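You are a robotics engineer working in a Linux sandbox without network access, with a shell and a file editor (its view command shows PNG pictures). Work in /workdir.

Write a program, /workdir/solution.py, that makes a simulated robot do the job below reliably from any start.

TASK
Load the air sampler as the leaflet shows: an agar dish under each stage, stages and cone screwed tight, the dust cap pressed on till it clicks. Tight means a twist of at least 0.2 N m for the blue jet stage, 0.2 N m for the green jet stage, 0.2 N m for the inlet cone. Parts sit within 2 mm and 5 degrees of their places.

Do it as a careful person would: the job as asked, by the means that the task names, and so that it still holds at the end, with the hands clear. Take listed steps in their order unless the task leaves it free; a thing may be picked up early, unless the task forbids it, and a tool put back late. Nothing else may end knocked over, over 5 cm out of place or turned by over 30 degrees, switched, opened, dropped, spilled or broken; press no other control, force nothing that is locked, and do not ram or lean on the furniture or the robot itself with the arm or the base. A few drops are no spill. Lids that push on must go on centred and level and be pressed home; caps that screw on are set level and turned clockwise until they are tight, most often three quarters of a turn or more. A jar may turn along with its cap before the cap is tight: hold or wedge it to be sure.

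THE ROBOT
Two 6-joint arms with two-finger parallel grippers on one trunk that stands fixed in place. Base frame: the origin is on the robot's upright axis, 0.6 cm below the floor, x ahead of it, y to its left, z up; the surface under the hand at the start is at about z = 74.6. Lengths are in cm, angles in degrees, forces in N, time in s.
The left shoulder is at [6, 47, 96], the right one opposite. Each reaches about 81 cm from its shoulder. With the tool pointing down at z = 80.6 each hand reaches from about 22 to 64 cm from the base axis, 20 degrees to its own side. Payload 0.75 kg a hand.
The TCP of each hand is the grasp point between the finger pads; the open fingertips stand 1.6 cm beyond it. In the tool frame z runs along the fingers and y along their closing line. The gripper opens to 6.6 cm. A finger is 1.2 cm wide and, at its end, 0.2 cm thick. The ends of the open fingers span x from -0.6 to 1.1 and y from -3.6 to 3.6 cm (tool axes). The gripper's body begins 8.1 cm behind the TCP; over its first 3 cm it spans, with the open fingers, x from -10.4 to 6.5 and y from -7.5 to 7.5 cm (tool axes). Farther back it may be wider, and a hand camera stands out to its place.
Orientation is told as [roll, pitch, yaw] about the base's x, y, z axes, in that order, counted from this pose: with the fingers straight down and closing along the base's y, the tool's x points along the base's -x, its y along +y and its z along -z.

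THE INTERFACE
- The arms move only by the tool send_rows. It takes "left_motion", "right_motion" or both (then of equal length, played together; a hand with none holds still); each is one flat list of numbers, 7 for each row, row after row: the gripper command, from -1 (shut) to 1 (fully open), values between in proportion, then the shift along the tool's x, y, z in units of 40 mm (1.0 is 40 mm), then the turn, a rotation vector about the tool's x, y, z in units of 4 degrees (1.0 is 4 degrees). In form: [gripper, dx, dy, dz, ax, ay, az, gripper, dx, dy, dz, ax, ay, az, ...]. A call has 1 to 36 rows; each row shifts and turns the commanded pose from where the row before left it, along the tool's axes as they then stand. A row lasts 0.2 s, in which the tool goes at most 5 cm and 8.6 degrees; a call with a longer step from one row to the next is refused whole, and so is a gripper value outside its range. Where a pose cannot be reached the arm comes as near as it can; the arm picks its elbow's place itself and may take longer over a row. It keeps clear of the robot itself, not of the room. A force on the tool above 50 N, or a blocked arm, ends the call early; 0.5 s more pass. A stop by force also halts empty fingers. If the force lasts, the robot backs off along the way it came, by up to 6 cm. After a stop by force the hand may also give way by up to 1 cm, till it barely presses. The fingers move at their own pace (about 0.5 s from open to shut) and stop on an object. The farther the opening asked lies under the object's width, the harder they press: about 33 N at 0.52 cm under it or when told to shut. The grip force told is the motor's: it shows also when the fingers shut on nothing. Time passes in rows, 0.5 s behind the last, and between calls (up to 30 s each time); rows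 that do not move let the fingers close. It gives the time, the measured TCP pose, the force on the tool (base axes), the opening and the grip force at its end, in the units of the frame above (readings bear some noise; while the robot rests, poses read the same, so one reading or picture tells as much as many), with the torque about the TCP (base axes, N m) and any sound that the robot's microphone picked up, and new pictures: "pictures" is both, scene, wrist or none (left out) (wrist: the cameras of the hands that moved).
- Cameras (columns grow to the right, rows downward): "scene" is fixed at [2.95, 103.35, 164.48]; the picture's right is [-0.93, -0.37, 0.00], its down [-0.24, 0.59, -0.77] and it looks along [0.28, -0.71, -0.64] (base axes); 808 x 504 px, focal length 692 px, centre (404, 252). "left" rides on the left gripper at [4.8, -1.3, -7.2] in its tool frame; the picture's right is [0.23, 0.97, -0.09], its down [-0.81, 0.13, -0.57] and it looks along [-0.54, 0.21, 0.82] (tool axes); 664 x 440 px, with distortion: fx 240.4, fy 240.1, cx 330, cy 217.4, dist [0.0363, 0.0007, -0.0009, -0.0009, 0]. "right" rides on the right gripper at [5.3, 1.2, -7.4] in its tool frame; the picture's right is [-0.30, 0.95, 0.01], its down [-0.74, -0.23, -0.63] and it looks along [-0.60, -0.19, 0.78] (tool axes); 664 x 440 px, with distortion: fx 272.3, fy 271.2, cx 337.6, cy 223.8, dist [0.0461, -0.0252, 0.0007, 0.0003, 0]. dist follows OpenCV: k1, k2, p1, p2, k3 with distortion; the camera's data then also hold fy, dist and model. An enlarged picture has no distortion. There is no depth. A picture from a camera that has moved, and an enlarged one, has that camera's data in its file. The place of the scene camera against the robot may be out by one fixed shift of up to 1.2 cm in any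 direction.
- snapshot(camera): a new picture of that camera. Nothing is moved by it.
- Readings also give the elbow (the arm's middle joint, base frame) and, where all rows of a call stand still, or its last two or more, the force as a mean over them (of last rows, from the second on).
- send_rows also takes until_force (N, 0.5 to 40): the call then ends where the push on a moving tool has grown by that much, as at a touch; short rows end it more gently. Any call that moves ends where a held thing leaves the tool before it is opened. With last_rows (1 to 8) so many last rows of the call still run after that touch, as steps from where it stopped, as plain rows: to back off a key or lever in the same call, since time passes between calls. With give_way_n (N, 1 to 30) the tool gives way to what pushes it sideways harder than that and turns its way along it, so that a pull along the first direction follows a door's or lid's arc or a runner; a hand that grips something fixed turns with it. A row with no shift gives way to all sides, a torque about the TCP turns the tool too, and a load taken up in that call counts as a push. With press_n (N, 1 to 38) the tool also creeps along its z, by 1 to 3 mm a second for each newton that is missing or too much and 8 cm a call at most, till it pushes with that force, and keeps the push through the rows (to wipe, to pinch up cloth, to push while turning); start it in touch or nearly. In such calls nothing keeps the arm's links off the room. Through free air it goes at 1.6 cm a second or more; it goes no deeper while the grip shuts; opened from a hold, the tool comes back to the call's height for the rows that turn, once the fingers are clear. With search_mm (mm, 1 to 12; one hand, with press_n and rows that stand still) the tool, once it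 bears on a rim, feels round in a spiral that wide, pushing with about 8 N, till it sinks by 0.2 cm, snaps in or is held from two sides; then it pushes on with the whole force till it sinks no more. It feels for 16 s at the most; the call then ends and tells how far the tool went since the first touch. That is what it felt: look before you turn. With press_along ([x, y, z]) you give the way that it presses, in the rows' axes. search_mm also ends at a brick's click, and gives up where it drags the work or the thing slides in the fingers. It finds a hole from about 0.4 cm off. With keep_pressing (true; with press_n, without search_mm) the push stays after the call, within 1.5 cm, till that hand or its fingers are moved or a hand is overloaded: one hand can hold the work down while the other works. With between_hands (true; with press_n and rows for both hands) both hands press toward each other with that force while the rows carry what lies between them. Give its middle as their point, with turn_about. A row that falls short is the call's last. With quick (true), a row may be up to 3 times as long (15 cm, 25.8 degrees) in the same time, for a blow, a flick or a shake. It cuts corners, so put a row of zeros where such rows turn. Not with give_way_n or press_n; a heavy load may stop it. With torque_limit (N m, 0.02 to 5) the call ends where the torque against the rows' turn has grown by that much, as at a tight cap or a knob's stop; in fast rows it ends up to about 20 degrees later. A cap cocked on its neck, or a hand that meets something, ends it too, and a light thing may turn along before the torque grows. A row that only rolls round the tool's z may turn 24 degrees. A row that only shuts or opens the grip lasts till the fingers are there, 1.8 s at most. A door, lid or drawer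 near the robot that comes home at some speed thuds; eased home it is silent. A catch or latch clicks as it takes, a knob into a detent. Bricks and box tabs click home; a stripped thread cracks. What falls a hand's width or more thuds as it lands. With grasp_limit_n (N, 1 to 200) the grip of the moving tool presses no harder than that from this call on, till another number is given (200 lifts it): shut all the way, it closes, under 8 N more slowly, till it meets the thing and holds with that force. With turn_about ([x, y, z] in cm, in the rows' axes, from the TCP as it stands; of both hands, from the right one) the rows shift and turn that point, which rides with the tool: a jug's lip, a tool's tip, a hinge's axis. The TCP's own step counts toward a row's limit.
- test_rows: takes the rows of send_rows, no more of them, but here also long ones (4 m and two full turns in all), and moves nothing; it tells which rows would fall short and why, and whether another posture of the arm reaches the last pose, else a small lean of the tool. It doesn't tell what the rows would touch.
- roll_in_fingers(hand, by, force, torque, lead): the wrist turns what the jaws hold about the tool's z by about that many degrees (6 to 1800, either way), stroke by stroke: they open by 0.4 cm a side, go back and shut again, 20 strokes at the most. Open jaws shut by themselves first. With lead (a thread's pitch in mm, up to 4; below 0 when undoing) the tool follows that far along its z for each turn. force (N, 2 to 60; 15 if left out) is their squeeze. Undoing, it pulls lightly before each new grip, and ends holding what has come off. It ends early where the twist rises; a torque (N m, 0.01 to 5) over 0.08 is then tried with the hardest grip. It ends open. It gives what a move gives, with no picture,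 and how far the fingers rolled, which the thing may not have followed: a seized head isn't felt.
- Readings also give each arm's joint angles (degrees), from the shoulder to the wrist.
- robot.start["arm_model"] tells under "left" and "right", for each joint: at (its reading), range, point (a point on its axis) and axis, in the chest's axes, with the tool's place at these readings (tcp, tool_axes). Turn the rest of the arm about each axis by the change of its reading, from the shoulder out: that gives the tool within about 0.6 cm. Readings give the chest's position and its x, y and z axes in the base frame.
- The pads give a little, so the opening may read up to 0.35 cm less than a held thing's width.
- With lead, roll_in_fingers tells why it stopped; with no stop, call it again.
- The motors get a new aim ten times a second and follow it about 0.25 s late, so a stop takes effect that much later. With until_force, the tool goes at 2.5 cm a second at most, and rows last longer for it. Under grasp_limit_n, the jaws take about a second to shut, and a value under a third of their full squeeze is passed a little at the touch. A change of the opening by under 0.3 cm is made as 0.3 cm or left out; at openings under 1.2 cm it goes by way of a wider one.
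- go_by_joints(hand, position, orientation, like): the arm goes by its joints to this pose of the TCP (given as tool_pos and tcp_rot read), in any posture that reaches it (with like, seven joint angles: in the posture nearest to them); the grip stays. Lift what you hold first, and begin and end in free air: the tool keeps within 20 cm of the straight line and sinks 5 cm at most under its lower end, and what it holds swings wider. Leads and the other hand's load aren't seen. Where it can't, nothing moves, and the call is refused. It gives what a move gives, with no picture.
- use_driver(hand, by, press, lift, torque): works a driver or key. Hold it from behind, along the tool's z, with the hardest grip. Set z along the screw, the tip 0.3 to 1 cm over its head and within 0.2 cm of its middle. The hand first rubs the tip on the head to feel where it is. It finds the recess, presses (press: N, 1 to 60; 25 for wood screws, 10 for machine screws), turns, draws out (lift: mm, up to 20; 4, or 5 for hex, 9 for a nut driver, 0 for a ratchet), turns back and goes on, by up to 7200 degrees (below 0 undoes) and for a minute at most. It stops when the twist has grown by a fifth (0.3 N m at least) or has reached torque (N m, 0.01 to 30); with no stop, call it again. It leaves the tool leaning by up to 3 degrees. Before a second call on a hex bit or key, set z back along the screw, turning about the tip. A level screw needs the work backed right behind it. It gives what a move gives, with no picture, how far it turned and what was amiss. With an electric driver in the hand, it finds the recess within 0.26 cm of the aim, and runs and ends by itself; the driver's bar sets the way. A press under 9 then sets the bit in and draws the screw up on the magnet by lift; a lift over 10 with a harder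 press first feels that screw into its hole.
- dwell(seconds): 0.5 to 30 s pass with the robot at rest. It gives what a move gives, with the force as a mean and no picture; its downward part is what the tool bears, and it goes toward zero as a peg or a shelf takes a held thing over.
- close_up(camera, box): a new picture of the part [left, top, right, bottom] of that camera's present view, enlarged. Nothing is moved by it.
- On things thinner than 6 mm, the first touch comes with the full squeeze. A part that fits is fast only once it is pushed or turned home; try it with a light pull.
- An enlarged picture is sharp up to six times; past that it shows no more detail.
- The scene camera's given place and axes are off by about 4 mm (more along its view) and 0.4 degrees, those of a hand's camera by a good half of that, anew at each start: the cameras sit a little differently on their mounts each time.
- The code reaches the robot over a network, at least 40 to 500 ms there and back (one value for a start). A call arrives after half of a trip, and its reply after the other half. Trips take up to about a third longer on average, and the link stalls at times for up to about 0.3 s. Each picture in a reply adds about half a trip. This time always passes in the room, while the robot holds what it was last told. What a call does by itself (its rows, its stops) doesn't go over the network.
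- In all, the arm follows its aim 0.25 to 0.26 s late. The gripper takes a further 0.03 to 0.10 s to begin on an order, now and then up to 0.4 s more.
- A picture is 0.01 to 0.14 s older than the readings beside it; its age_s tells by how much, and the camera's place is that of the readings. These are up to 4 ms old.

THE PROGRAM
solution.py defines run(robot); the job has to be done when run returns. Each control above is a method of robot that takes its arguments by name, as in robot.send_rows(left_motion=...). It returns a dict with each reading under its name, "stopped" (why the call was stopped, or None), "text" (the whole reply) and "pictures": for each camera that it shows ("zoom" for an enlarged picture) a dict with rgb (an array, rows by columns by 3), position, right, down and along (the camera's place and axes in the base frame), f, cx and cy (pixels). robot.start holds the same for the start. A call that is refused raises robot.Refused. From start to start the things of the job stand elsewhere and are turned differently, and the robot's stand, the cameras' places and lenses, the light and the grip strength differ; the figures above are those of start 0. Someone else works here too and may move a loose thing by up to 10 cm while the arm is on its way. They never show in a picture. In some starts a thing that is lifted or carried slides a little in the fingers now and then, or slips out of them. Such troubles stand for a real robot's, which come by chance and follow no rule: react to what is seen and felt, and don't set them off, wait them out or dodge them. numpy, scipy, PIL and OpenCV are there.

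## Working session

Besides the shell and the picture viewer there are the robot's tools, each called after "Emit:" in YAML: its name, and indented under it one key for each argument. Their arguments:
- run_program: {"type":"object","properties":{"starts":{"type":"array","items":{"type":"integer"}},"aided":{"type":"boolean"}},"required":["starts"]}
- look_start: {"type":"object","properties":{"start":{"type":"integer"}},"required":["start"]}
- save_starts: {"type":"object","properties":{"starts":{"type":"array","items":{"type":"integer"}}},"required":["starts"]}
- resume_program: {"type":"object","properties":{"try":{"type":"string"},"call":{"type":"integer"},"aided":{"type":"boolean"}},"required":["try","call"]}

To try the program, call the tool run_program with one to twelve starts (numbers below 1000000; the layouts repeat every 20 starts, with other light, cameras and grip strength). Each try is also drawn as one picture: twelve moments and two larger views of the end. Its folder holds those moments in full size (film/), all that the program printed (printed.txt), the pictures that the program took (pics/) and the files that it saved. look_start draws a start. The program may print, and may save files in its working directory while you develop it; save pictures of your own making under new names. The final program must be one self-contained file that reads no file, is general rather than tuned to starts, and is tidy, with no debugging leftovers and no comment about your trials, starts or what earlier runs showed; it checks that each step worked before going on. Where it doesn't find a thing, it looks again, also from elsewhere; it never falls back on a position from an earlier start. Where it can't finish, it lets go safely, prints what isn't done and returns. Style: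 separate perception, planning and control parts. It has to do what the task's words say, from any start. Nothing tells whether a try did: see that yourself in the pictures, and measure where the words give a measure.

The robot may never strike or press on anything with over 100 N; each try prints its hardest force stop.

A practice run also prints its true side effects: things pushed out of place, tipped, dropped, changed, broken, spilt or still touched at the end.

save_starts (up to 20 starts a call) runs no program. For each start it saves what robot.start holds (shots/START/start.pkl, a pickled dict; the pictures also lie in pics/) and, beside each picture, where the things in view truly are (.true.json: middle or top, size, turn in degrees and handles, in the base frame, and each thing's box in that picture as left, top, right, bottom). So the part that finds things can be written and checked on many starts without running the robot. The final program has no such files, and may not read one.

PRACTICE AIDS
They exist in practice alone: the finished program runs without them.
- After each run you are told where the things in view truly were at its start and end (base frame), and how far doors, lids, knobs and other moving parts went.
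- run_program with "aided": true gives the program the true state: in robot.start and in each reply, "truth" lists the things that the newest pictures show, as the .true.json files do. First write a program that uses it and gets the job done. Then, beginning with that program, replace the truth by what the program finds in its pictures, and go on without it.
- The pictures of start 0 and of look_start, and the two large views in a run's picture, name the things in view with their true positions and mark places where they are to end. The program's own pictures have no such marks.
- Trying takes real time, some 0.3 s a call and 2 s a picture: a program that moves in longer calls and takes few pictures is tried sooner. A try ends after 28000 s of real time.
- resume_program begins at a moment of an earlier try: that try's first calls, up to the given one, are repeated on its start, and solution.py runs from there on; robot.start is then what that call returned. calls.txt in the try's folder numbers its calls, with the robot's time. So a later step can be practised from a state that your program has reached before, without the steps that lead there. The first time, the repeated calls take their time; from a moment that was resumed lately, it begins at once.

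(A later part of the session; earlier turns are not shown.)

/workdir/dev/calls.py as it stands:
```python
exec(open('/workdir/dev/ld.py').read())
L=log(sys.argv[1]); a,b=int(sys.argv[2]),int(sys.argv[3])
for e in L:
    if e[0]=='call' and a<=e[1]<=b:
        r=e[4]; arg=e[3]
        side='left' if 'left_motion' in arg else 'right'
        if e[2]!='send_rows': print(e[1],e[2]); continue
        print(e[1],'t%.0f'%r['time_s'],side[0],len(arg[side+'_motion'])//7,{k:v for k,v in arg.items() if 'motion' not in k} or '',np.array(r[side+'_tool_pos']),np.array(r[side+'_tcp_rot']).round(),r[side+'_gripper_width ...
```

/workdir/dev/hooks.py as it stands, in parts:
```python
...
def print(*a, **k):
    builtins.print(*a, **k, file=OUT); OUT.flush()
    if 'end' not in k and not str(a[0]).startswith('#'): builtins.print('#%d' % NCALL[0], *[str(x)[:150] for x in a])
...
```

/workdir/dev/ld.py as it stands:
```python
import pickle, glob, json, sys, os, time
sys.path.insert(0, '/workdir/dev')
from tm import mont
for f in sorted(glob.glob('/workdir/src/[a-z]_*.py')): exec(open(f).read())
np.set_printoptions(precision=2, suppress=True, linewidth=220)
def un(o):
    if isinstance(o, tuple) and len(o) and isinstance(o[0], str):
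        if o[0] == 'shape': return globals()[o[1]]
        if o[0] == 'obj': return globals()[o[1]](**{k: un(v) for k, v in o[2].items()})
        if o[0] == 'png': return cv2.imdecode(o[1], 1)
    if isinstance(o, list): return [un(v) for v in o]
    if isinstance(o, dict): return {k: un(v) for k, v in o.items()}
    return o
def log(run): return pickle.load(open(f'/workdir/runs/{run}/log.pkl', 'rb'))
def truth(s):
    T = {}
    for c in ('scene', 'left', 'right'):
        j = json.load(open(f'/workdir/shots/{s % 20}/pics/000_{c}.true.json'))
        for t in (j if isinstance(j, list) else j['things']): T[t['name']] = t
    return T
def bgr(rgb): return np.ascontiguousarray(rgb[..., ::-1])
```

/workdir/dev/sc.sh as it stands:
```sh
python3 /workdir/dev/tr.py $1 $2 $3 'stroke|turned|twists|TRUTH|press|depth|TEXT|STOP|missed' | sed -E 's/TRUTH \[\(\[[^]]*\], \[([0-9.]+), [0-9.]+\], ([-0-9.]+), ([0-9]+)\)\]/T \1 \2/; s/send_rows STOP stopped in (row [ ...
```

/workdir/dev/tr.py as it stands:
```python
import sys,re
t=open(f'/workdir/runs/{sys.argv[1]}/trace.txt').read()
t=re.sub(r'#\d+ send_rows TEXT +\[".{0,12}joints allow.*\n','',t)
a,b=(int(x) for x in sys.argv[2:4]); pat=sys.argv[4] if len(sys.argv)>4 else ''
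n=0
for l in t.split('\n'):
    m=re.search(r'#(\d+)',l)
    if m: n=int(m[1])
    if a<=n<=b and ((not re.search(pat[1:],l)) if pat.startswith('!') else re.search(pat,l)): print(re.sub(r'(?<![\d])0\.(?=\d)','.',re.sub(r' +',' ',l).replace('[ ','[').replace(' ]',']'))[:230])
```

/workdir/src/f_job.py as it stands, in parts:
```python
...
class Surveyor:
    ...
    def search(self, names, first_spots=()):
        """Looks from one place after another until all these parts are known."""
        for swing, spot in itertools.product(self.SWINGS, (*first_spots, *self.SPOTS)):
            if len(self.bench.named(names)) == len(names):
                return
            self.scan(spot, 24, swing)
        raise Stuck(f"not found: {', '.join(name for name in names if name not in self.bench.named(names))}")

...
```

```bash
cd /workdir; sed -i 's/|missed/|missed|inspect/' dev/sc.sh; sh dev/sc.sh 018_start101 590 650 170 | head -30; sh dev/sc.sh 018_start102 700 750 170 | head -16; sh dev/sc.sh 018_start111 950 1015 170 | head -30; grep -h "TEXT" runs/018*/trace.txt | cut -c1-150 | head
```

```text
inspect [-.05 -.05 .11] [.01 .01] T 91.6 -17.0 
603 press left 28 [-.05 -.05 .11] 
609 depth 6 [.03 -.02 .17] [1. -3. 4.] 
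610 depth 10 [0. -.02 -.07] [0. -0. 7.] 
611 depth 14 [0. 0. -.09] [3. -4. 13.] 
612 depth 18 [0. .02 -.11] [-7. 8. 12.] 
613 depth 22 [.02 .02 -.11] [-11. 11. 15.] 
614 depth 26 [.01 .02 -.11] [-12. 11. 19.] 
615 depth 30 [-.01 .05 -.15] [-10. 12. 22.] 
616 depth 34 [-.01 .06 -.15] [-1. 1. 30.] send_rows TEXT ['heard: snap'] 
617 depth 38 [.04 .06 -.19] [-4. 4. 31.] 
618 depth 42 [.08 .06 -.2] [-11. 11. 35.] STOP row 3 the force on the inspect [-.1 -0. -.04] [.34 -.42] T 91.4 -17.0 
624 press left 28 [-.1 -0. -.04] 
631 depth 6 [.03 -0. .02] [-12. 12. -3.] 
632 depth 10 [.04 -0. -.05] [-13. 11. 1.] 
633 depth 14 [.05 .01 -.07] [-10. 9. 6.] 
634 depth 18 [.07 -.01 -.09] [-6. 5. 14.] 
635 depth 22 [.08 .01 -.08] [-2. 2. 18.] 
636 depth 26 [.09 .02 -.08] [-6. 7. 20.] 
637 depth 30 [.09 .03 -.07] [-14. 13. 21.] 
638 depth 34 [.09 .04 -.07] [-7. 7. 27.] 
639 depth 38 [.11 .04 -.07] [-14. 14. 29.] 
640 depth 42 [.14 .04 -.08] [-11. 10. 37.] inspect [-.1 0. -.05] [-.09 -.05] T 91.4 -17.0 inspect [-.12 -.01 -.04] [.05 -.15] T 91.4 -17.0 
649 press left 28 [-.12 -.01 -.04] 

inspect [-.03 -.04 .12] [.09 -.07] T 90.3 -111.0 
724 press right 28 [-.03 -.04 .12] 
733 depth 6 [-.01 .05 -.02] [-7. -6. 1.] 
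734 depth 10 [-.03 .04 -.05] [-8. -8. 6.] 
735 depth 14 [-.01 .05 -.07] [-11. -12. 8.] 
736 depth 18 [.02 .06 -.08] [1. 2. 17.] send_rows TEXT ['heard: snap'] 
737 depth 22 [.01 .02 -.17] [0. 0. 21.] 
738 depth 26 [.04 .01 -.19] [8. 9. 32.] 
739 depth 30 [.04 0. -.18] [-9. -10. 28.] 
740 depth 34 [.04 -.01 -.17] [-1. 0. 34.] 
741 depth 38 [.04 -.03 -.17] [1. 1. 37.] 
742 depth 42 [.05 -.04 -.18] [5. 6. 43.] inspect [-.1 -.05 .01] [.36 .47] T 90.1 -110.0 inspect [-.13 -.04 0.] [.31 .3] 

inspect [-.03 -.01 .14] [-.04 -.13] T 90.7 -152.0 
971 press right 32 [-.03 -.01 .14] 
977 depth 6 [.05 -.1 -.03] [-11. -9. -0.] 
978 depth 10 [.06 -.08 -.03] [4. 3. 8.] send_rows TEXT ['heard: snap'] 
979 depth 14 [.04 -.06 -.19] [-10. -8. 7.] 
980 depth 18 [.05 -.04 -.2] [-4. -3. 15.] 
981 depth 22 [.07 -.03 -.22] [-7. -5. 17.] 
982 depth 26 [.07 -.03 -.22] [-9. -6. 20.] 
983 depth 30 [.07 -.03 -.23] [-5. -3. 25.] 
984 depth 34 [.08 -.02 -.24] [4. 3. 34.] 
985 depth 38 [.09 0. -.23] [-12. -10. 34.] STOP row 3 the force on the inspect [.01 -.05 .01] [.29 .36] T 90.6 -151.0 
991 press right 28 [.01 -.05 .01] 
1000 depth 6 [.16 .09 .34] [-17. -14. -5.] 
1001 depth 10 [.18 .05 .11] [3. 3. 5.] 
1002 depth 14 [.17 .01 -.04] [-7. -6. 6.] 
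1003 depth 18 [.19 .03 -.06] [-12. -11. 9.] 
1004 depth 22 [.18 .03 -.08] [-13. -10. 12.] 
1005 depth 26 [.2 .04 -.09] [-13. -11. 16.] 
1006 depth 30 [.2 .04 -.1] [-16. -12. 20.] 
1007 depth 34 [.21 .05 -.11] [-4. -3. 28.] 
1008 depth 38 [.23 .07 -.11] [-12. -9. 31.] 
1009 depth 42 [.24 .08 -.12] [6. 5. 44.] inspect [.02 -.02 -.01] [-.05 -.03] T 90.6 -151.0 

#617 send_rows TEXT  ['heard: snap']
#737 send_rows TEXT  ['heard: snap']
#979 send_rows TEXT  ['heard: snap']
```

```bash
cd /workdir && for s in 101 111; do sh dev/sc.sh 018_start$s 0 960 190 | grep -v "depth\|press" | sed 's/turned //'; done
```

```text
inspect [0. -.07 -.02] [.16 -.11] T 81.7 -133.0 inspect [-.02 -0. .33] [.2 -.33] T 81.4 -68.0 
96 stroke left 18 90 
104 [.01 -.02 .32] T 81.4 -68.0  [2 0] dz .13 5.92 
113 [-0. -.04 .28] T 81.4 -157.0  [8 10] dz .08 5.95 
124 [0. -.03 .23] T 81.4 113.0  [13 11] dz .13 5.92 
134 [0. -.03 .19] T 81.3 24.0  [7 8 6] dz .10 5.92 
144 [.05 .02 .13] T 81.2 -64.0  [5 0 13 7 3 1 0 6 0 -1 14 14 8 16 12 -3 -4 -3] dz .11 5.92 
175 [0. 0. .08] T 81.2 -153.0  [9 4 4 9 8 3 10 4 11 8 17 26 27 23 25 33 62] dz .12 5.92 
201 [.04 -.01 .04] T 81.2 136.0  [42 33] dz .03 5.86 T 81.2 136.0 inspect [.09 .01 -.01] [.26 -.08] T 84.6 78.0 inspect [.02 .03 .27] [.74 .16] T 84.3 13.0 
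268 stroke left 24 90 
277 [.11 .06 .28] T 84.3 12.0  [11 16] dz .08 5.86 
287 [.1 .03 .22] T 84.3 -78.0  [21 10] dz .05 5.86 
298 [.1 .05 .17] T 84.2 -166.0  [5 5 12 15 15 17 7] dz .12 5.86 
313 [.09 .06 .12] T 84.2 102.0  [1 3 2 6 5 1 14 12 15 17 12 14 13 14 11 9 10 7] dz .07 5.86 
339 [.11 .04 .05] T 84.1 13.0  [3 -2 4 1 3 1 11 10 9 18 18 22 13 14 21 10 19 5] dz .08 5.89 
365 [.11 .05 0.] T 84.1 -76.0  [10 8 15 12 11 44 54] dz -.04 5.95 
382 [.14 .09 -.04] T 84.0 -103.0  [55] dz .06 5.89 T 84.0 -103.0 inspect [.04 -.09 -.01] [.38 -.22] T 87.5 147.0 inspect [.01 -.02 .26] [.24 .12] T 87.2 152.0 
448 stroke left 28 90 
456 [.06 .01 .25] T 87.2 151.0  [8 4] dz .05 2.5 
465 [.09 -0. .19] T 87.2 63.0  [0 10 4] dz .02 2.5 
478 [.09 -.01 .15] T 87.1 -25.0  [-5 4 4 7 1 3 7 5 8 6 11 11 5 12 4 5] dz .03 2.5 
503 [.11 -.02 .09] T 87.1 -112.0  [5 1 5 1 3 0 0 4 2 5 6 5 6 8 4 5 10 9] dz .04 2.46 
528 [.09 0. .08] T 87.0 162.0  [-1 -4 1 -3 0 2 -1 0 6 -1 7 9 10 9 8 6 5 11] dz .04 2.46 
553 [.1 .01 -.02] T 87.0 76.0  [5 4 4 8 19 18 17 31 41] dz -.06 2.5 
570 [.09 0. -.02] T 86.9 38.0  [3 37 42] dz .01 2.5 T 86.9 38.0 inspect [-.05 -.05 .11] [.01 .01] T 91.6 -17.0 

inspect [.09 .04 .05] [.24 .34] T 81.5 119.0 inspect [.03 .01 .35] [1.05 .78] T 81.3 -40.0 
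165 stroke right 24 90 
175 [.11 .1 .35] T 81.3 -39.0  [0 6] dz -.01 5.42 
188 [.12 .09 .32] T 81.3 -129.0  [2 -2] dz -.04 5.42 
202 [.09 .09 .23] T 81.2 141.0  [-3 4] dz -.02 5.42 
213 [.11 .09 .21] T 81.2 51.0  [-5 -2] dz -.01 5.42 
222 [.09 .1 .15] T 81.1 -39.0  [-5 -1 3 -2 6 0 3 0 0 5 -2 2 0 8] dz -.06 5.42 
244 [.1 .09 .1] T 81.1 -129.0  [-3 3 5 -8 5 -4 -5 1 -1 -1 1 -1 6 0 1 2 5 8] dz -.10 5.42 
270 [.11 .1 .05] T 81.0 142.0  [5 14 12 30 43] dz .03 5.5 
284 [.1 .1 .04] T 81.0 125.0  [21 20 -3 21 29 23] dz -.13 5.5 T 81.0 125.0 inspect [-0. .05 .02] [.29 .11] T 84.2 28.0 inspect [-.02 -.02 .32] [.01 .01] T 84.0 103.0 
367 stroke right 24 90 
374 [-.03 0. .32] T 84.0 103.0  [2 1] dz .00 5.42 
388 [-.04 -0. .25] T 83.9 7.0  [1 6] dz -.02 5.42 
398 [-.01 -.02 .22] T 83.9 -82.0  [0 4] dz -.04 5.38 
410 [-.02 -.02 .17] T 83.8 -173.0  [1 4 6 9 4 7 0 3] dz .01 5.42 
430 [-.01 -.03 .11] T 83.8 97.0  [-13 2 4 2 -10 0 0 2 -1 -2 -1 3 5 2 4 3 4 5] dz -.04 5.42 
456 [-.02 -0. .07] T 83.7 7.0  [-3 0 -4 1 6 -1 0 1 3 2 5 0 4 4 11 13 11 18] dz -.02 5.42 
486 [-.02 -.01 .02] T 83.7 -83.0  [2 40 42] dz .03 5.5 
496 [-.01 -.01 .01] T 83.7 -90.0  [3 24 27 21 10 14 36 37] dz .02 5.5 T 83.7 -90.0 inspect [.01 -.02 .05] [.52 .23] T 86.9 53.0 inspect [.04 -.01 .33] [.58 .08] T 86.7 21.0 
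568 stroke right 28 90 
576 [.12 .03 .35] T 86.7 20.0  [5 9] dz -.07 2.26 
588 [.07 .02 .29] T 86.6 -78.0  [-3 5] dz -.11 2.26 
598 [.09 .03 .24] T 86.6 -169.0  [1 6] dz -.07 2.26 
611 [.08 .03 .19] T 86.5 100.0  [-8 5] dz -.08 2.26 
621 [.08 .04 .16] T 86.5 10.0  [-5 1 4 -1 -3 1 3 -2 13 5] dz -.10 2.26 
639 [.08 .05 .1] T 86.4 -80.0  [-1 1 -3 4 1 2 -8 -4 -8 7 5 0 -4 -5 6 -3 7 17] dz -.08 2.26 
665 [.09 .02 .05] T 86.4 -169.0  [13 15 20 24 21 11 8 -5 11 30 24] dz .00 2.26 
684 [.07 .04 .07] T 86.4 172.0  [16 8 -1 26 22 18 15 2 2 10 23 19 16 8 9 11 26 30] dz .01 2.26 
711 [.08 .03 .04] T 86.4 168.0  [18 10 0 -2 17 20 17 8 1 4 24 20 18 12 7 6 24 27] dz .01 2.26 
739 [.06 .03 .05] T 86.4 168.0  [19 13 1 -1 20 24 18 7 1 -4 19 20 14 9 4 14 19 24] dz .16 2.26 
765 [.07 .04 .04] T 86.4 168.0  [21 16 4 1 23 20 22 12 -1 4 20 22 15 19 -5 8 21 20] dz .08 2.26 
794 [.07 .04 .03] T 86.4 168.0  [17 15 6 -1 19 24 19 16 0 3 23 23 19 16 1 7 23 33] dz .01 2.26 
821 [.08 .03 .04] T 86.4 168.0  [18 7 2 3 17 23 14 14 -6 3 20 21 18 7 7 10 27 22] dz .11 2.26 inspect [-.11 -.27 -.06] [.3 .53] T 86.4 168.0 
847 stroke right 28 90 
858 [-.11 -.22 -.05] T 86.4 168.0  [22 14 4 4 21 22 24 8 -4 0 22 21 19 9 10 15 23 27] dz .10 2.26 
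888 [-.08 -.21 -.04] T 86.4 168.0  [24 9 3 6 29 31] dz .04 2.26 
902 [-.1 -.19 -.05] T 86.4 168.0  [13 10 3 -2 20 25 14 10 2 4 25 22 20 11 5 8 29 32] dz .04 2.3 
929 [-.11 -.2 -.03] T 86.4 168.0  [24 11 5 1 29 23] dz .00 2.26 T 86.4 168.0 
```

```bash
cd /workdir && for s in 108 102; do sh dev/sc.sh 018_start$s 0 720 230 | grep -v "depth\|press" | sed 's/turned //'; done; for r in 011 012 013 014; do grep -h "lim\|open" runs/${r}_start12/trace.txt | cut -c1-100 | head -14; done
```

```text
inspect [.07 -.04 .01] [-.15 -.24] T 80.8 19.0 inspect [-.1 -.02 .37] [.02 .08] T 80.6 -139.0 
105 stroke left 0 200 
115 [-.11 -0. .35] T 80.6 -139.0  [8 6 1 9] dz -.05 5.38 
128 [-.14 -.05 .23] T 80.5 22.0  [5 4 9 10 4 -1 11 6 1 11 3] dz .05 5.32 
148 [-.12 -.05 .13] T 80.4 -177.0  [8 6 3 5 4 7 2 6 7 4 1 3 3 8 9 5 7 6 5 6 4 5 2 5 4 6 7 4 7 7 1 8 11 6 7 6 9 4 10 13] dz -.02 5.32 
198 [-.13 -.05 0.] T 80.3 -18.0  [8 7 9 16 17 22 27 27] dz .08 5.35 
216 [-.11 -.01 -0.] T 80.3 -57.0  [27 72] dz .06 5.4 T 80.3 -62.0 inspect [.01 -.03 .06] [.31 -.1] T 83.4 175.0 inspect [0. .02 .36] [.19 .39] T 83.3 89.0 
283 stroke left 0 200 
294 [.01 .04 .35] T 83.3 89.0  [7 2 3 7] dz -.01 5.32 
309 [-.01 .04 .22] T 83.2 -110.0  [5 7 2 6 10 5 5 4 9 10 2 4 12 8] dz .00 5.32 
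334 [0. .03 .12] T 83.0 49.0  [7 7 6 6 5 3 8 1 8 7 7 9 9 12 5 6 7 7 5 6 5 8 6 7 5 5 6 4 2 5 7 8 10 4 4 10 10 8 7 10] dz .01 5.32 
384 [.01 .01 .03] T 82.9 -151.0  [8 7 5 5 12 21 20 28 32] dz .08 5.38 
403 [-.03 .04 0.] T 82.9 165.0  [61] dz .08 5.38 T 82.9 164.0 inspect [-.01 -.05 .01] [-.31 -.47] T 86.0 104.0 STOP row 13 the force on the inspect [-.03 0. .43] [.3 -.06] T 85.9 77.0 
515 stroke left 0 200 
524 [.03 -.01 .46] T 85.9 77.0  [4 8 6 7] dz -.03 2.24 
537 [-0. -.02 .33] T 85.8 -123.0  [1 9 7 3] dz -.01 2.27 
551 [.02 -.01 .24] T 85.7 37.0  [7 5 8 5 2 8 5 3] dz -.02 2.24 
571 [0. -.02 .13] T 85.6 -163.0  [10 5 6 11 15 19 22 29 36] dz .07 2.24 
590 [.02 -0. .1] T 85.5 153.0  [30 49] dz .10 2.24 T 85.5 153.0 inspect [-.04 -.04 .52] [3.7 -4.58] T 89.9 52.0 inspect [.24 -.13 .72] [6.22 -5.94] T 89.8 54.0 inspect [.44 -.31 .57] [4.16 -4.67] T 89.8 54.0 dust cap: the f

inspect [.03 -.06 .01] [.09 -.32] T 80.9 -35.0 inspect [0. -.01 .34] [.03 -.05] T 80.7 -168.0 
117 stroke right 24 90 
130 [.01 -.02 .34] T 80.7 -168.0  [0 5] dz -.11 5.58 
141 [.04 .02 .29] T 80.6 107.0  [-6 4] dz -.19 5.58 
153 [.02 -0. .25] T 80.6 14.0  [-11 4] dz -.14 5.59 
165 [.02 .04 .21] T 80.5 -73.0  [-3 -5] dz -.07 5.59 
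178 [.03 .02 .15] T 80.5 -161.0  [-8 -11 3 -8 -1 1 -4 9 10 8 0 2 1 -3 -1] dz -.09 5.63 
201 [.01 .02 .11] T 80.4 113.0  [2 -9 -11 3 4 -1 0 -3 -1 2 1 0 9 12 10 13 10 15] dz -.12 5.63 
226 [.02 .04 .05] T 80.4 30.0  [12 12 32 44] dz .07 5.61 
238 [.02 .02 .04] T 80.4 24.0  [24 12 37 47] dz .02 5.61 T 80.4 24.0 inspect [-.08 .05 .01] [.44 .27] T 83.6 -142.0 inspect [.01 -.01 .32] [.1 -.29] T 83.4 37.0 
309 stroke right 24 90 
317 [.02 -.01 .33] T 83.4 35.0  [-1 5] dz -.14 5.58 
327 [-.01 -.03 .29] T 83.4 -50.0  [2 3] dz -.10 5.63 
337 [0. -.03 .25] T 83.3 -135.0  [-6 2] dz -.08 5.54 
350 [.01 -0. .16] T 83.3 148.0  [-5 -5 -3 5 4 3 -2 -4 -3 0 3] dz -.11 5.59 
370 [.01 -.03 .12] T 83.2 63.0  [2 -5 -6 1 0 4 6 -7 1 10 5 13 1 7 7 7 5 5] dz -.17 5.59 
399 [.03 .01 .1] T 83.2 -31.0  [-3 -1 0 1 0 -4 -3 -7 -13 -6 -8 -8 -7 3 -7 6 8 13] dz -.11 5.59 
424 [.01 -.01 .05] T 83.1 -115.0  [9 10 5 22 26 13 28 37] dz -.11 5.61 
441 [.03 .01 .04] T 83.1 -132.0  [20 18 54] dz -.03 5.59 T 83.1 -132.0 inspect [-.01 .07 .02] [.38 .32] T 86.4 -10.0 STOP row 8 the held thing l inspect [-.01 -.01 .28] [.18 .41] T 86.2 -30.0 
537 stroke right 28 90 
547 [.02 .05 .31] T 86.2 -31.0  [-9 -3] dz -.21 2.38 
561 [-.01 .08 .21] T 86.1 -119.0  [-10 -8] dz -.24 2.38 
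574 [.01 .04 .18] T 86.1 153.0  [-11 -1 -2] dz -.15 2.31 
589 [-.01 .05 .15] T 86.0 76.0  [-11 -3 1 -3 0 0 -1 1 0 6 -5 -1 2 -5] dz -.20 2.31 
613 [.02 .06 .09] T 86.0 -12.0  [-2 2 -7 -1 -2 -2 4 -4 -6 -3 1 4 2 -3 -3 -2 -4 -8] dz -.22 2.31 
640 [.03 .05 .04] T 85.9 -102.0  [1 2 -1 0 -1 0 -6 -2 -3 -1 -1 5 -3 0 -4 0 13 17] dz -.21 2.31 
668 [.04 .09 .01] T 85.9 169.0  [9 5 28 24] dz -.02 2.38 
682 [.01 .07 -.01] T 85.9 160.0  [5 36 34] dz .01 2.36 T 85.9 160.0 

lim 0.25 turned 33 T 0.08 5.56 14.7 [(79.8, 163.0)]
   open [(79.8, 163.0)]
lim 0.25 turned 100 T -0.15 5.6 15.1 [(79.7, 61.0)]
   open [(79.7, 58.0)]
lim 0.25 turned 100 T -0.10 5.52 13.6 [(79.7, -23.0)]
   open [(79.7, -23.0)]
lim 0.25 turned 99 T 0.10 5.56 14.6 [(79.7, -23.0)]
   open [(79.7, -23.0)]
lim 0.35 turned 100 T 0.05 5.56 14.4 [(79.7, -23.0)]
   open [(79.7, -23.0)]
lim 0.5 turned 100 T 0.06 5.52 31.0 [(79.7, -23.0)]
   open [(79.7, -23.0)]
lim 0.8 turned 100 T 0.01 5.52 32.0 [(79.7, -23.0)]
   open [(79.7, -23.0)]
  lim 0.1 no stop -0.00
  lim 0.2 no stop -0.03
  lim 0.35 no stop 0.02
  lim 0.1 stopped in row 3 (ri -0.2319863825997895
  lim 0.2 stopped in row 3 (ri -0.2307689441254722
  lim 0.35 stopped in row 7 (ri -0.1772117332323387
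  lim 0.1 stopped in row 3 (ri -0.10236080722412265
  lim 0.2 stopped in row 3 (ri -0.14885364730309456
  lim 0.35 stopped in row 3 (ri -0.19644268622384303
  lim 0.1 no stop 0.04
  lim 0.2 no stop 0.07
  lim 0.35 no stop 0.04
  lim 0.1 no stop 0.01
  lim 0.2 no stop 0.02
  lim 0.35 no stop 0.04
  lim 0.1 no stop 0.03
  lim 0.2 no stop 0.02
  lim 0.35 no stop 0.03
```

```bash
cd /workdir && python3 dev/tr.py 018_start108 440 516; python3 dev/calls.py 018_start108 455 464 | cut -c1-170; python3 dev/tr.py 018_start108 590 660
```

```text
#441 look: out of view
#444 MOUNT inlet cone left 28 -64.90 2.01
#446 look Shape .80 [-.04 .18 -.01] [-.2 .2] 
#448 look CONE .92 [-.07 -.21 -.04] [.4 -.3] 
#451 look CONE .92 [-.05 -.01 .02] [-.1 .1] 
#461 look CONE .94 [.08 .01 0.] [-.1 .1] 
#462 send_rows STOP stopped in row 13 (left hand): the force on the tool passed its limit at 50 N (the readings are from after the stop); the commanded pose is now the measured one []
inlet cone: stopped in row 13 (left hand): the force on the tool passed its limit at 50 N (the readings are from after the stop); the commanded pose is now the measured one
#464 down foot-ref [-.1 -.48 1.27] tilt [-.34 1.28] F [-17. 8. -1.] T [0. -.06 .04] w 2.27 31.8
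#467 look: out of view
#470 MOUNT inlet cone left 24 -34.99 1.95
#472 look Shape .82 [.09 -.07 .06] [-.1 .1] 
#474 look CONE .95 [-.16 -.01 -.11] [.1 -0.] 
#477 look CONE .93 [-.03 -.05 .02] [0. .1] 
#492 look CONE .92 [.03 -.02 -.01] [-0. 0.] 
#494 look CONE .93 [0. -0. -.01] [0. -0.] 
#495 look Shape .87 [.09 .03 -.08] [.3 0.] 
#495 direct [.1 .03 -.08]
#508 above foot-ref [.04 .03 .3] tilt [.04 -.01] F [8. -7. -1.] T [-.1 -.18 .02] w 2.27 31.9
#510 lower foot-ref [.05 -.09 .4] tilt [-.31 .35] F [0. -1. 14.] T [.2 .39 .07] w 2.27 32.6
#514 look CONE .94 [-.02 0. .43] [.3 -.1] 
#514 inspect [-.03 0. .43] [.3 -.06]
#515 TRUTH [([46.0, 9.8, 88.5], [85.9, 91.1], 77.0, 0)]
#515 stroke left 0 200
455 t892 l 4  [60.88 10.1  80.81] [  2. -26. -66.] 3.58 0.1 [ 15. -10.  -6.] [-0.08 -0.21  0.06]  
456 t895 l 8  [60.85 10.04 80.04] [  3. -26. -66.] 3.58 0.0 [ 2. -0.  4.] [0.   0.18 0.01]  
457 t896 l 4  [60.84 10.01 80.08] [  2. -26. -66.] 3.58 0.0 [-24.  14.   2.] [-0.2  -0.17  0.13]  
458 t898 l 4  [60.75 10.17 79.46] [  3. -26. -66.] 3.58 0.0 [-0. -0.  4.] [-0.07  0.06  0.05]  
459 t900 l 8 {'grasp_limit_n': 200} [60.79 10.19 79.46] [  3. -26. -66.] 2.27 32.0 [14. -8. -2.] [ 0.22  0.26 -0.07]  
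460 t903 l 8  [60.7  10.25 81.34] [  2. -25. -66.] 2.27 31.8 [-4.  2. -9.] [-0.16 -0.14  0.05]  
461 close_up
462 t906 l 25  [59.21  9.87 88.23] [  0. -22. -62.] 2.27 31.6 [ 9. -7. -1.] [ 0.21  0.17 -0.03] stopped in row 13 (left hand): the force on the tool passed its limit  
463 t909 l 8  [60.58  9.66 83.66] [  3. -27. -66.] 2.27 32.7 [ 5. -3.  3.] [ 0.21  0.2  -0.07]  
464 t912 l 13  [60.77  9.72 81.96] [  3. -27. -66.] 2.27 31.8 [-17.   8.  -1.] [ 0.   -0.06  0.04]  
#590 turned [.02 -0. .1]
#591 TRUTH [([46.0, 9.8, 88.2], [85.5, 90.8], 153.0, 0)]
# twists [30 49] dz .10 2.24
#596 TRUTH [([46.0, 9.8, 88.2], [85.5, 90.8], 153.0, 0)]
#598 look Shape .74 [-.19 .11 -.04] [.7 .2] 
#600 MOUNT dust cap left 24 -24.92 2.59
#602 look Shape .90 [-.09 -.08 .02] [-.1 .2] 
#604 look CAP .94 [-.22 -.13 -.12] [0. .2] 
#607 look CAP .97 [-.04 -.05 -.04] [.2 .1] 
#618 look CAP .98 [.07 .2 -.01] [-.3 0.] 
#620 look CAP .97 [.01 -.01 -.02] [.2 .1] 
#621 look Shape .92 [.04 -0. 0.] [-0. -.1] 
#621 direct [.04 -.01 0.]
#622 above foot-ref [0. -.04 .37] tilt [.16 .31] F [2. -2. 5.] T [.12 .17 .02] w 2.86 9.6
#624 lower foot-ref [.11 -.19 .54] tilt [-.32 .8] F [3. -3. 12.] T [.18 .17 .05] w 2.86 9.6
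#627 look CAP .86 [.01 -.1 .51] [3.7 -4.6] 
#627 inspect [-.04 -.04 .52] [3.7 -4.58]
#628 TRUTH [([46.1, 9.7, 91.0], [89.9, 92.0], 52.0, 10)]
RESEAT
#630 look CAP .93 [-.01 .03 .07] [3.5 -2.4] 
#638 look CAP .96 [0. -.06 -.01] [.1 -.1] 
#639 look CAP .97 [-0. 0. 0.] [-0. -0.] 
#640 look Shape .93 [-.02 .02 -.15] [0. -.2] 
#640 direct [-.02 .01 -.15]
#643 above foot-ref [-.03 .02 .29] tilt [.18 .11] F [6. -6. -4.] T [-.22 -.13 .03] w 2.86 9.5
#645 lower foot-ref [.19 -.34 .98] tilt [-.9 1.45] F [4. -5. 11.] T [.05 .31 .05] w 2.86 9.9
#649 look CAP .62 [.32 -.21 .71] [6.2 -5.9] 
#649 inspect [.24 -.13 .72] [6.22 -5.94]
#650 TRUTH [([46.2, 9.7, 91.1], [89.8, 92.4], 54.0, 20)]
dust cap: it does not sit true
#654 look CAP .63 [.5 -.37 .56] [4.2 -4.7] 
#654 inspect [.44 -.31 .57] [4.16 -4.67]
#655 TRUTH [([46.2, 9.7, 91.1], [89.8, 92.4], 54.0, 20)]
RESEAT
#657 look CAP .64 [-.07 .15 .06] [5.1 -2.2] 
dust cap: the fingers missed the part
```

View /workdir/runs/018_start108/film.png

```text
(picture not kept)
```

```bash
cd /workdir && cat > dev/pl.py <<'E'
import sys,re,glob
for run in sorted(sum((glob.glob('/workdir/runs/'+a) for a in sys.argv[2:]),[])):
    t=open(run+'/trace.txt').read(); name=''
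    for l in t.split('\n'):
        l=re.sub(r'(?<![\d])0\.(?=\d)','.',re.sub(r' +',' ',l).replace('[ ','[').replace(' ]',']'))
        if 'MOUNT' in l: w=l.split(); name=w[2][:3]+' '+w[-5]+' '+w[-4][0]+w[-3]
        if not re.search(sys.argv[1],name): continue
        if ' direct' in l: print('\n'+run[-12:-9],run[-3:],l.split()[0],name,'dir',l.split('direct')[1],end='')
        if ' above' in l or ' lower' in l: print(' |',re.search(r'foot-ref (\[.*?\])',l)[1],end='')
        if ' inspect' in l: print(' =>',l.split('inspect')[1],end='')
print()
E
python3 dev/pl.py 'cap|cone|stage' '017_*' '018_*' | cut -c1-150; python3 dev/qa.py 018_start108 left 619 626 | sed -E 's/ +/ /g' | cut -c1-100;  python3 dev/calls.py 018_start108 619 626 | cut -c1-100
```

```text
017 101 #94 blu stage l32 dir  [-.02 -.01 -.1] | [-.03 .01 .19] | [.12 -.05 .38] =>  [.01 .01 .3] [.92 -.33]
017 101 #405 gre stage r32 dir  [0. .03 -.07] | [-.02 -.06 .19] | [.07 -.02 .28] =>  [.01 -.04 .26] [.47 .04]
017 101 #711 inl cone r32 dir  [-0. .02 .01] | [.07 .02 .37] | [.02 -.03 .32] =>  [.01 -.09 .32] [.08 .19]
017 101 #867 dus cap l28 dir  [-.01 .05 -0.] | [.04 .05 .31] | [.03 .01 .16] =>  [.02 -.02 .13] [-.04 .02]
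017 108 #97 blu stage r36 dir  [.05 -.02 -.03] | [.04 -.04 .35] | [0. -0. .39] =>  [.02 .02 .37] [.2 .19]
017 108 #231 gre stage r36 dir  [.03 -.01 0.] | [.05 -.01 .37] | [-.05 0. .32] =>  [-.07 .04 .33] [.39 .42]
017 113 #140 blu stage r24 dir  [.03 .05 -.11] | [-.02 -.01 .29] | [.09 -.04 .31] =>  [-.01 -.01 .3] [.32 -.06]
017 113 #331 gre stage r24 dir  [-.02 0. 0.] | [.02 .03 .24] | [.12 .01 .24] =>  [.03 -.02 .26] [.15 .21]
017 113 #629 inl cone r24 dir  [-.14 -.01 -.01] | [-.03 -.01 .31] | [.14 -0. .31] =>  [.1 -.02 .29] [.61 .17]
017 113 #792 dus cap l40 dir  [-.06 -.01 -.02] | [-0. .01 .46] | [-.04 -.05 .08] =>  [-.03 .04 .15] [.05 .1]
017 116 #110 blu stage r32 dir  [.03 -.02 -.03] | [.01 -0. .32] | [.07 .05 .26] =>  [-0. .02 .33] [-.24 -.04]
017 116 #309 gre stage r32 dir  [-.03 -.03 -.1] | [.01 .04 .45] | [.14 .06 .31] =>  [.03 -0. .33] [.97 .81]
017 116 #526 inl cone l24 dir  None | [-.01 -.02 .26] | [.1 -.06 .25] =>  [.06 .01 .23] [.31 -.26]
017 116 #695 dus cap l36 dir  [0. .01 -.01] | [.03 -.01 .23] | [-.07 -.04 .18] =>  [-.04 .04 .16] [.08 -.14]
018 101 #87 blu stage l32 dir  [.03 -0. -.11] | [-0. -.07 .43] | [.05 -.05 .4] =>  [-.02 -0. .33] [.2 -.33]
018 101 #258 gre stage r32 dir  [-.01 -.01 -.09] | [-.01 -.05 .45] | [.12 -0. .28] =>  [.02 .03 .27] [.74 .16]
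018 101 #435 inl cone r32 dir  [-.02 .03 .02] | [.02 -.05 .37] | [.04 -.01 .28] =>  [.01 -.02 .26] [.24 .12]
018 101 #596 dus cap l28 dir  [-0. .04 -.01] | [-.04 .01 .28] | [.01 -.03 .09] =>  [-.05 -.05 .11] [.01 .01] =>  [-.1 -0. -.04] [.34 -.42] =>  [-.1 0.
018 102 #105 blu stage r40 dir  [.04 -0. -.06] | [-.01 -0. .25] | [.04 -.01 .34] =>  [0. -.01 .34] [.03 -.05]
018 102 #298 gre stage r24 dir  [-.01 -.01 -.04] | [.04 .06 .37] | [.01 -.04 .32] =>  [.01 -.01 .32] [.1 -.29]
018 102 #525 inl cone r28 dir  [-0. -0. -.06] | [-0. -.04 .14] | [.11 .06 .29] =>  [-.01 -.01 .28] [.18 .41]
018 102 #711 dus cap l28 dir  [-.01 .05 -.03] | [.08 .02 .4] | [.02 0. .12] =>  [-.03 -.04 .12] [.09 -.07] =>  [-.1 -.05 .01] [.36 .47] =>  [-.13 -.04
018 105 #200 blu stage l36 dir  [-.24 .34 -.12] | [-.06 .02 .19] | [.09 -.15 .76] =>  [-.43 .14 .43] [-7.56 .97]
018 108 #95 blu stage r36 dir  [.12 .05 -.06] | [.02 -.03 .39] | [-.04 .08 .39] =>  [-.1 -.02 .37] [.02 .08]
018 108 #270 gre stage r36 dir  [-.01 -.02 0.] | [-.04 -.03 .26] | [.04 .06 .35] =>  [0. .02 .36] [.19 .39]
018 108 #495 inl cone l24 dir  [.1 .03 -.08] | [.04 .03 .3] | [.05 -.09 .4] =>  [-.03 0. .43] [.3 -.06]
018 108 #621 dus cap l24 dir  [.04 -.01 0.] | [0. -.04 .37] | [.11 -.19 .54] =>  [-.04 -.04 .52] [3.7 -4.58]
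018 108 #640 dus cap l24 dir  [-.02 .01 -.15] | [-.03 .02 .29] | [.19 -.34 .98] =>  [.24 -.13 .72] [6.22 -5.94] =>  [.44 -.31 .57] [4.16 -4.67] =>  [-
018 108 #708 dus cap l24 dir  [.03 .11 -.02] | [.03 .02 .16] | [.34 -.27 1.3]
018 111 #157 blu stage r24 dir  [-.02 .01 -.07] | [-.04 .02 .3] | [.03 .01 .37] =>  [.03 .01 .35] [1.05 .78]
018 111 #354 gre stage r24 dir  [.07 .03 -.09] | [-.02 .06 .41] | [-.05 -.02 .35] =>  [-.02 -.02 .32] [.01 .01]
018 111 #559 inl cone r28 dir  [-.04 -.03 -.05] | [.01 .01 .36] | [.1 .05 .32] =>  [.04 -.01 .33] [.58 .08] =>  [-.11 -.27 -.06] [.3 .53]
018 111 #960 dus cap r28 dir  [-.01 0. .03] | [-.07 -.02 .17] | [.04 .06 .09] =>  [-.03 -.01 .14] [-.04 -.13] =>  [.01 -.05 .01] [.29 .36] =>  [.02 -.
619 q [44.4 23.5 80.5 -3.8 52.3 1.2] q-aim [-0.09 -2.09 -0.39 -0.31 0.43 0.22] tw [ 0.4 -1.8 -1.8] T
622 q [44.2 24.7 82.8 -4.3 48.9 1.5] q-aim [-0.16 -2.05 -0.36 -0.28 0.37 0.08] tw [ 0.1 -1.9 -1.8] T
623 q [44.3 25. 83.2 -4.4 48.3 1.3] q-aim [-0.38 -2.03 -0.37 -0.27 0.39 0.04] tw [-0.7 -2.3 -1.8] T 
624 q [44.3 25.3 84.1 -4.6 46.4 2.2] q-aim [-0.26 -2.51 -0.61 -0.34 0.36 0.39] tw [ 0.1 -5. -3.9] T 
625 q [44.3 25.5 84.3 -4.3 46.2 1.9] q-aim [-0.21 -0.69 0.31 -0.6 -0. 0.27] tw [0.1 0.9 0.5] T [-0.0
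626 q [44.3 24.3 82.2 -3.3 49.4 0.9] q-aim [-0.21 0.33 0.53 -0.4 0.05 0.19] tw [-0. 2.8 2.1] T [-0.0
619 t1216 l 22  [45.76  9.58 95.63] [  4. -24. -46.] 2.86 9.0 [ 2. -3.  5.] [0.14 0.06 0.04]  
620 close_up
621 close_up
622 t1220 l 7  [45.94  9.76 93.47] [  4. -24. -46.] 2.86 9.6 [ 2. -2.  5.] [0.12 0.17 0.02]  
623 t1222 l 6  [45.87  9.7  93.02] [  4. -24. -46.] 2.86 9.9 [ 2. -0.  6.] [0.24 0.03 0.01]  
624 t1225 l 9  [46.02  9.62 92.48] [  4. -24. -45.] 2.86 9.6 [ 3. -3. 12.] [0.18 0.17 0.05]  
625 t1226 l 4 {'grasp_limit_n': 200} [45.92  9.58 92.19] [  4. -24. -46.] 4.14 0.1 [ 0. -0. -2.] [-0
626 t1229 l 7  [45.77  9.42 94.12] [  3. -24. -46.] 4.14 0.1 [-2.  2. -7.] [-0.14 -0.23 -0.02]  
```

```bash
cd /workdir && python3 dev/tr.py 018_start105 150 240 | cut -c1-170| head -50; python3 dev/calls.py 018_start105 205 222 | cut -c1-140;  python3 dev/tr.py 018_start102 480 520 | cut -c1-150
```

```text
#164 look: out of view
#169 look Shape .63 [1.4 .07 -2.54] [3.4 -7.] 
#180 MOUNT blue jet stage left 36 -56.17 2.98
#183 look Shape .50 [-1.01 3.17 1.82] [1.4 -3.7] REJECTED
#185 look Shape .64 [-.81 3.02 1.97] [2.8 2.6] 
#187 look STAGE .71 [-.41 .46 .21] [-2.9 4.2] 
#189 look STAGE .92 [-.45 .3 .19] [-5.6 .5] 
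#197 look STAGE .91 [.1 -.14 .1] [-.2 .5] 
#199 look STAGE .90 [-.01 .01 .01] [.1 -.1] 
#200 look Shape .72 [-.23 .35 -.12] [-.5 -.6] 
#200 direct [-.24 .34 -.12]
#206 above foot-ref [-.06 .02 .19] tilt [.32 .07] F [12. -9. -5.] T [.2 .29 -.11] w 5.93 14.7
#208 lower foot-ref [.09 -.15 .76] tilt [-.24 .73] F [-3. 4. 15.] T [.22 .49 -.05] w 5.93 15.1
#212 look STAGE .77 [-.67 .17 .41] [-7.6 1.] 
#212 inspect [-.43 .14 .43] [-7.56 .97]
#213 TRUTH [([44.4, 14.2, 82.3], [80.5, 84.1], -112.0, 0)]
RESEAT
#215 look STAGE .93 [-.09 .09 .32] [-1.9 1.] 
#219 send_rows STOP stopped in row 7 (left hand): the held thing left the tool; the commanded pose is now the measured one []
blue jet stage: stopped in row 7 (left hand): the held thing left the tool; the commanded pose is now the measured one
#221 down foot-ref [-.03 -.11 -.02] tilt [.17 .04] F [-7. 9. 1.] T [-.2 -.14 .12] w .00 1.4
#222 down foot-ref [.01 -.28 .29] tilt [.06 .41] F [-1. 0. 4.] T [.06 -.02 -.02] w .00 .8
#223 down foot-ref [.11 -.18 .34] tilt [-.08 .37] F [2. -2. 4.] T [.14 .2 .03] w .00 1.4
#224 down foot-ref [.03 .03 -.04] tilt [.24 -.04] F [-6. 9. 3.] T [-.07 .04 .11] w .00 1.0
#225 down foot-ref [-.1 -.09 .04] tilt [.24 .05] F [-4. 6. 4.] T [.1 .01 -.04] w .00 1.2
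#226 down foot-ref [-.16 0. -.08] tilt [.44 -.05] F [-5. 6. 4.] T [.1 .12 -.05] w .00 1.9
#227 down foot-ref [.08 -.21 .3] tilt [-.09 .26] F [-6. 7. 4.] T [.09 .02 0.] w .00 1.7
#228 down foot-ref [.08 -.2 .2] tilt [-.01 .4] F [3. -4. 4.] T [.24 .21 -.11] w .00 1.1
#229 down foot-ref [.08 -.14 .18] tilt [-.02 .24] F [1. -2. 3.] T [.24 .2 -.07] w .00 1.6
#230 down foot-ref [-.04 -.27 .32] tilt [.13 .52] F [4. -4. 4.] T [.3 .19 -.07] w .00 1.3
205 t382 l 4  [45.62 14.85 86.22] [-12. -24. -31.] 5.93 15.5 [-12.   7.  -1.] [-0.07 -0.32  0.07]  
206 t383 l 4  [45.51 14.91 86.1 ] [-12. -24. -30.] 5.93 14.7 [12. -9. -5.] [ 0.2   0.29 -0.11]  
207 t384 l 5  [45.55 14.8  85.93] [-12. -24. -30.] 5.93 14.9 [1. 1. 8.] [ 0.25  0.19 -0.02]  
208 t387 l 8  [45.65 14.79 85.83] [-13. -25. -30.] 5.93 15.1 [-3.  4. 15.] [ 0.22  0.49 -0.05]  
209 t388 l 4 {'grasp_limit_n': 200} [45.57 14.81 85.43] [-13. -24. -30.] 6.6 0.0 [ 0. -0. -4.] [-0.03  0.08  0.01]  
210 t390 l 7  [45.7  14.71 87.71] [-13. -25. -30.] 6.6 0.0 [-1. -0. -8.] [-0.17 -0.25  0.14]  
211 t392 l 6  [45.5  14.73 86.9 ] [ -8. -28. -32.] 6.6 0.0 [13. -9. -4.] [ 0.18  0.26 -0.07]  
212 close_up
213 snapshot
214 t394 l 5  [44.56 15.06 86.53] [ -8. -28. -32.] 6.6 0.2 [ 7. -5. -5.] [-0.05 -0.19  0.04]  
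215 close_up
216 t395 l 4  [44.47 15.13 86.39] [ -8. -28. -32.] 6.6 0.1 [ 8. -4. -6.] [-0.11 -0.28  0.01]  
217 t397 l 6  [44.49 15.14 85.52] [ -8. -28. -32.] 6.6 0.0 [-4.  2.  2.] [-0.17 -0.16  0.11]  
218 t399 l 8 {'grasp_limit_n': 16} [44.56 15.22 85.51] [ -8. -28. -32.] 5.95 14.9 [-2.  2. -0.] [ 0.09 -0.27  0.05]  
219 t402 l 8  [44.6  15.21 88.11] [ -8. -28. -32.] 2.13 0.0 [-4.  3. -2.] [-0.22 -0.23  0.07] stopped in row 7 (left hand): the held thing l
220 t407 l 22  [39.91 -3.69 81.02] [-12. -20. -51.] 0.0 1.0 [ 2. -4.  4.] [ 0.3   0.16 -0.08]  
221 t409 l 10  [39.97 -3.42 79.08] [-12. -19. -50.] 0.0 1.4 [-7.  9.  1.] [-0.2  -0.14  0.12]  
222 t411 l 5  [40.02 -3.56 78.99] [-13. -20. -50.] 0.0 0.8 [-1.  0.  4.] [ 0.06 -0.02 -0.02]  
#481 look DISH .90 [-0. .07 .02] [.4 .3] 
#481 inspect [-.01 .07 .02] [.38 .32]
#482 TRUTH [([48.8, -1.0, 87.0], [86.4, 87.7], -10.0, 0)]
#484 look Shape .81 [-.15 .4 .49] [.8 -.9] 
#487 MOUNT inlet cone right 28 29.20 1.62
#489 look Shape .67 [.09 -.1 -.02] [-1.4 .4] 
#491 look CONE .84 [.09 -.02 -.14] [.6 .1] 
#493 look CONE .70 [-.01 .03 -.02] [-0. -0.] 
#499 send_rows STOP stopped in row 8 (right hand): the held thing left the tool; the commanded pose is now the measured one []
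inlet cone: stopped in row 8 (right hand): the held thing left the tool; the commanded pose is now the measured one
#503 look Shape .81 [.14 .52 .48] [.6 -1.] 
#506 MOUNT inlet cone right 28 19.68 1.63
#508 look Shape .68 [.11 -.17 -0.] [-1.1 .4] 
#510 look CONE .82 [.08 -.19 -.15] [.3 .4] 
#512 look CONE .74 [.02 -.01 -.05] [-0. .1] 
```

```bash
cd /workdir && python3 dev/tr.py 018_start105 0 165 '!down' | cut -c1-150| head -70; cat dev/show.py; python3 dev/show.py 018_start105:169,183,185,200,212,215
```

```text
#56 look SOCKET .89 [.42 .07 -.11] [-.2 .2] 
#58 look SOCKET .75 [-.16 -.08 .09] [.4 -.2] 
#58 gauge 101.21 73.64
#62 look Shape .81 [-.03 -.11 -.16] [-.3 .5] 
#68 look: out of view
#77 order ['re', 'bl', 'ye', 'gr', 'br', 'in', 'du'] sampler [44.58 15.3 79.71] 8 leaflet [69.23 12.93 73.05] things 7
#77 red agar dish [58.5 9.04 73.93] -1.38 .86
#77 blue jet stage [41.28 -5.75 73.8] -148.99 .83
#77 yellow agar dish [55.3 15.39 74.24] 44.02 .95
#77 green jet stage [55.82 -24.35 73.81] 143.54 .70
#77 brown agar dish [60.6 5.58 73.74] 5.75 .80
#77 inlet cone [33.28 15.03 74.07] 60.63 .10
#77 dust cap [44.87 31.82 74.08] 25.92 1.46
#80 RELAY green jet stage right 24 -14.96 [31. 0. 73.64] 3.13
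#82 look STAGE .95 [-.2 .79 -.13] [-.8 -2.] 
#84 look STAGE .96 [-.04 -.02 -.04] [.2 .1] 
#95 look STAGE .96 [.05 .01 -.01] [-.4 -.1] 
#106 look: out of view
#110 MOUNT red agar dish left 28 -75.69 4.68
#112 look Shape .84 [1. .24 .2] [-1.2 -.2] 
#114 look DISH .98 [-.87 -.05 -.24] [.6 .2] 
#116 look DISH .89 [.11 .07 -.04] [-.1 .2] 
#124 look DISH .94 [.32 .05 .14] [-.1 .1] 
#126 look DISH .92 [.01 -0. -.01] [-0. -0.] 
#127 look Shape .85 [-.01 -.01 -.05] [.3 -.2] 
#127 direct [-.01 -.02 -.05]
#133 above foot-ref [-0. .05 .26] tilt [-.02 -.11] F [-10. 8. 1.] T [-.13 -.21 -.02] w 4.94 9.5
#135 lower foot-ref [.14 -0. .04] tilt [-.39 .19] F [-12. 9. 3.] T [-.1 -.14 .04] w 4.94 9.7
#139 look DISH .88 [.11 -.01 .05] [.1 -.2] 
#139 inspect [.11 -.01 .05] [.12 -.23]
#140 TRUTH [([44.5, 14.2, 81.4], [80.7, 82.1], 104.0, 0)]
#142 look Shape .84 [-.73 -.65 .41] [1.3 .6] 
#148 look: out of view
#164 look: out of view
exec(open('/workdir/dev/ld.py').read())
ims=[]
for spec in sys.argv[1:]:
    run,ns=spec.split(':'); L=log(run)
    for n in map(int,ns.split(',')):
        v=[e for e in L if e[0]=='view' and e[1]==n][0]; im=bgr(un(v[2])); cam=un(v[3])
        F=[e for e in L if e[0]=='fit' and e[1]==n]
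        if F:
            f=max(F,key=lambda e:un(e[5]).quality); m=un(f[5])
            for p in Sketch(cam,m.body,un(f[4]),0.3).pixels: cv2.circle(im,tuple(int(x) for x in np.clip(p+.5,-999,9999)),1,(255,0,255),-1)
            cv2.putText(im,' '.join('%.2f'%un(e[5]).quality for e in F),(5,50),0,0.8,(0,0,255),2)
        cv2.putText(im,str(n),(5,24),0,0.8,(0,0,255),2); ims.append(im)
mont(ims,'/workdir/view/show.png',min(len(ims),3) if len(ims)!=4 else 2,520 if len(ims)<5 else 440)
```

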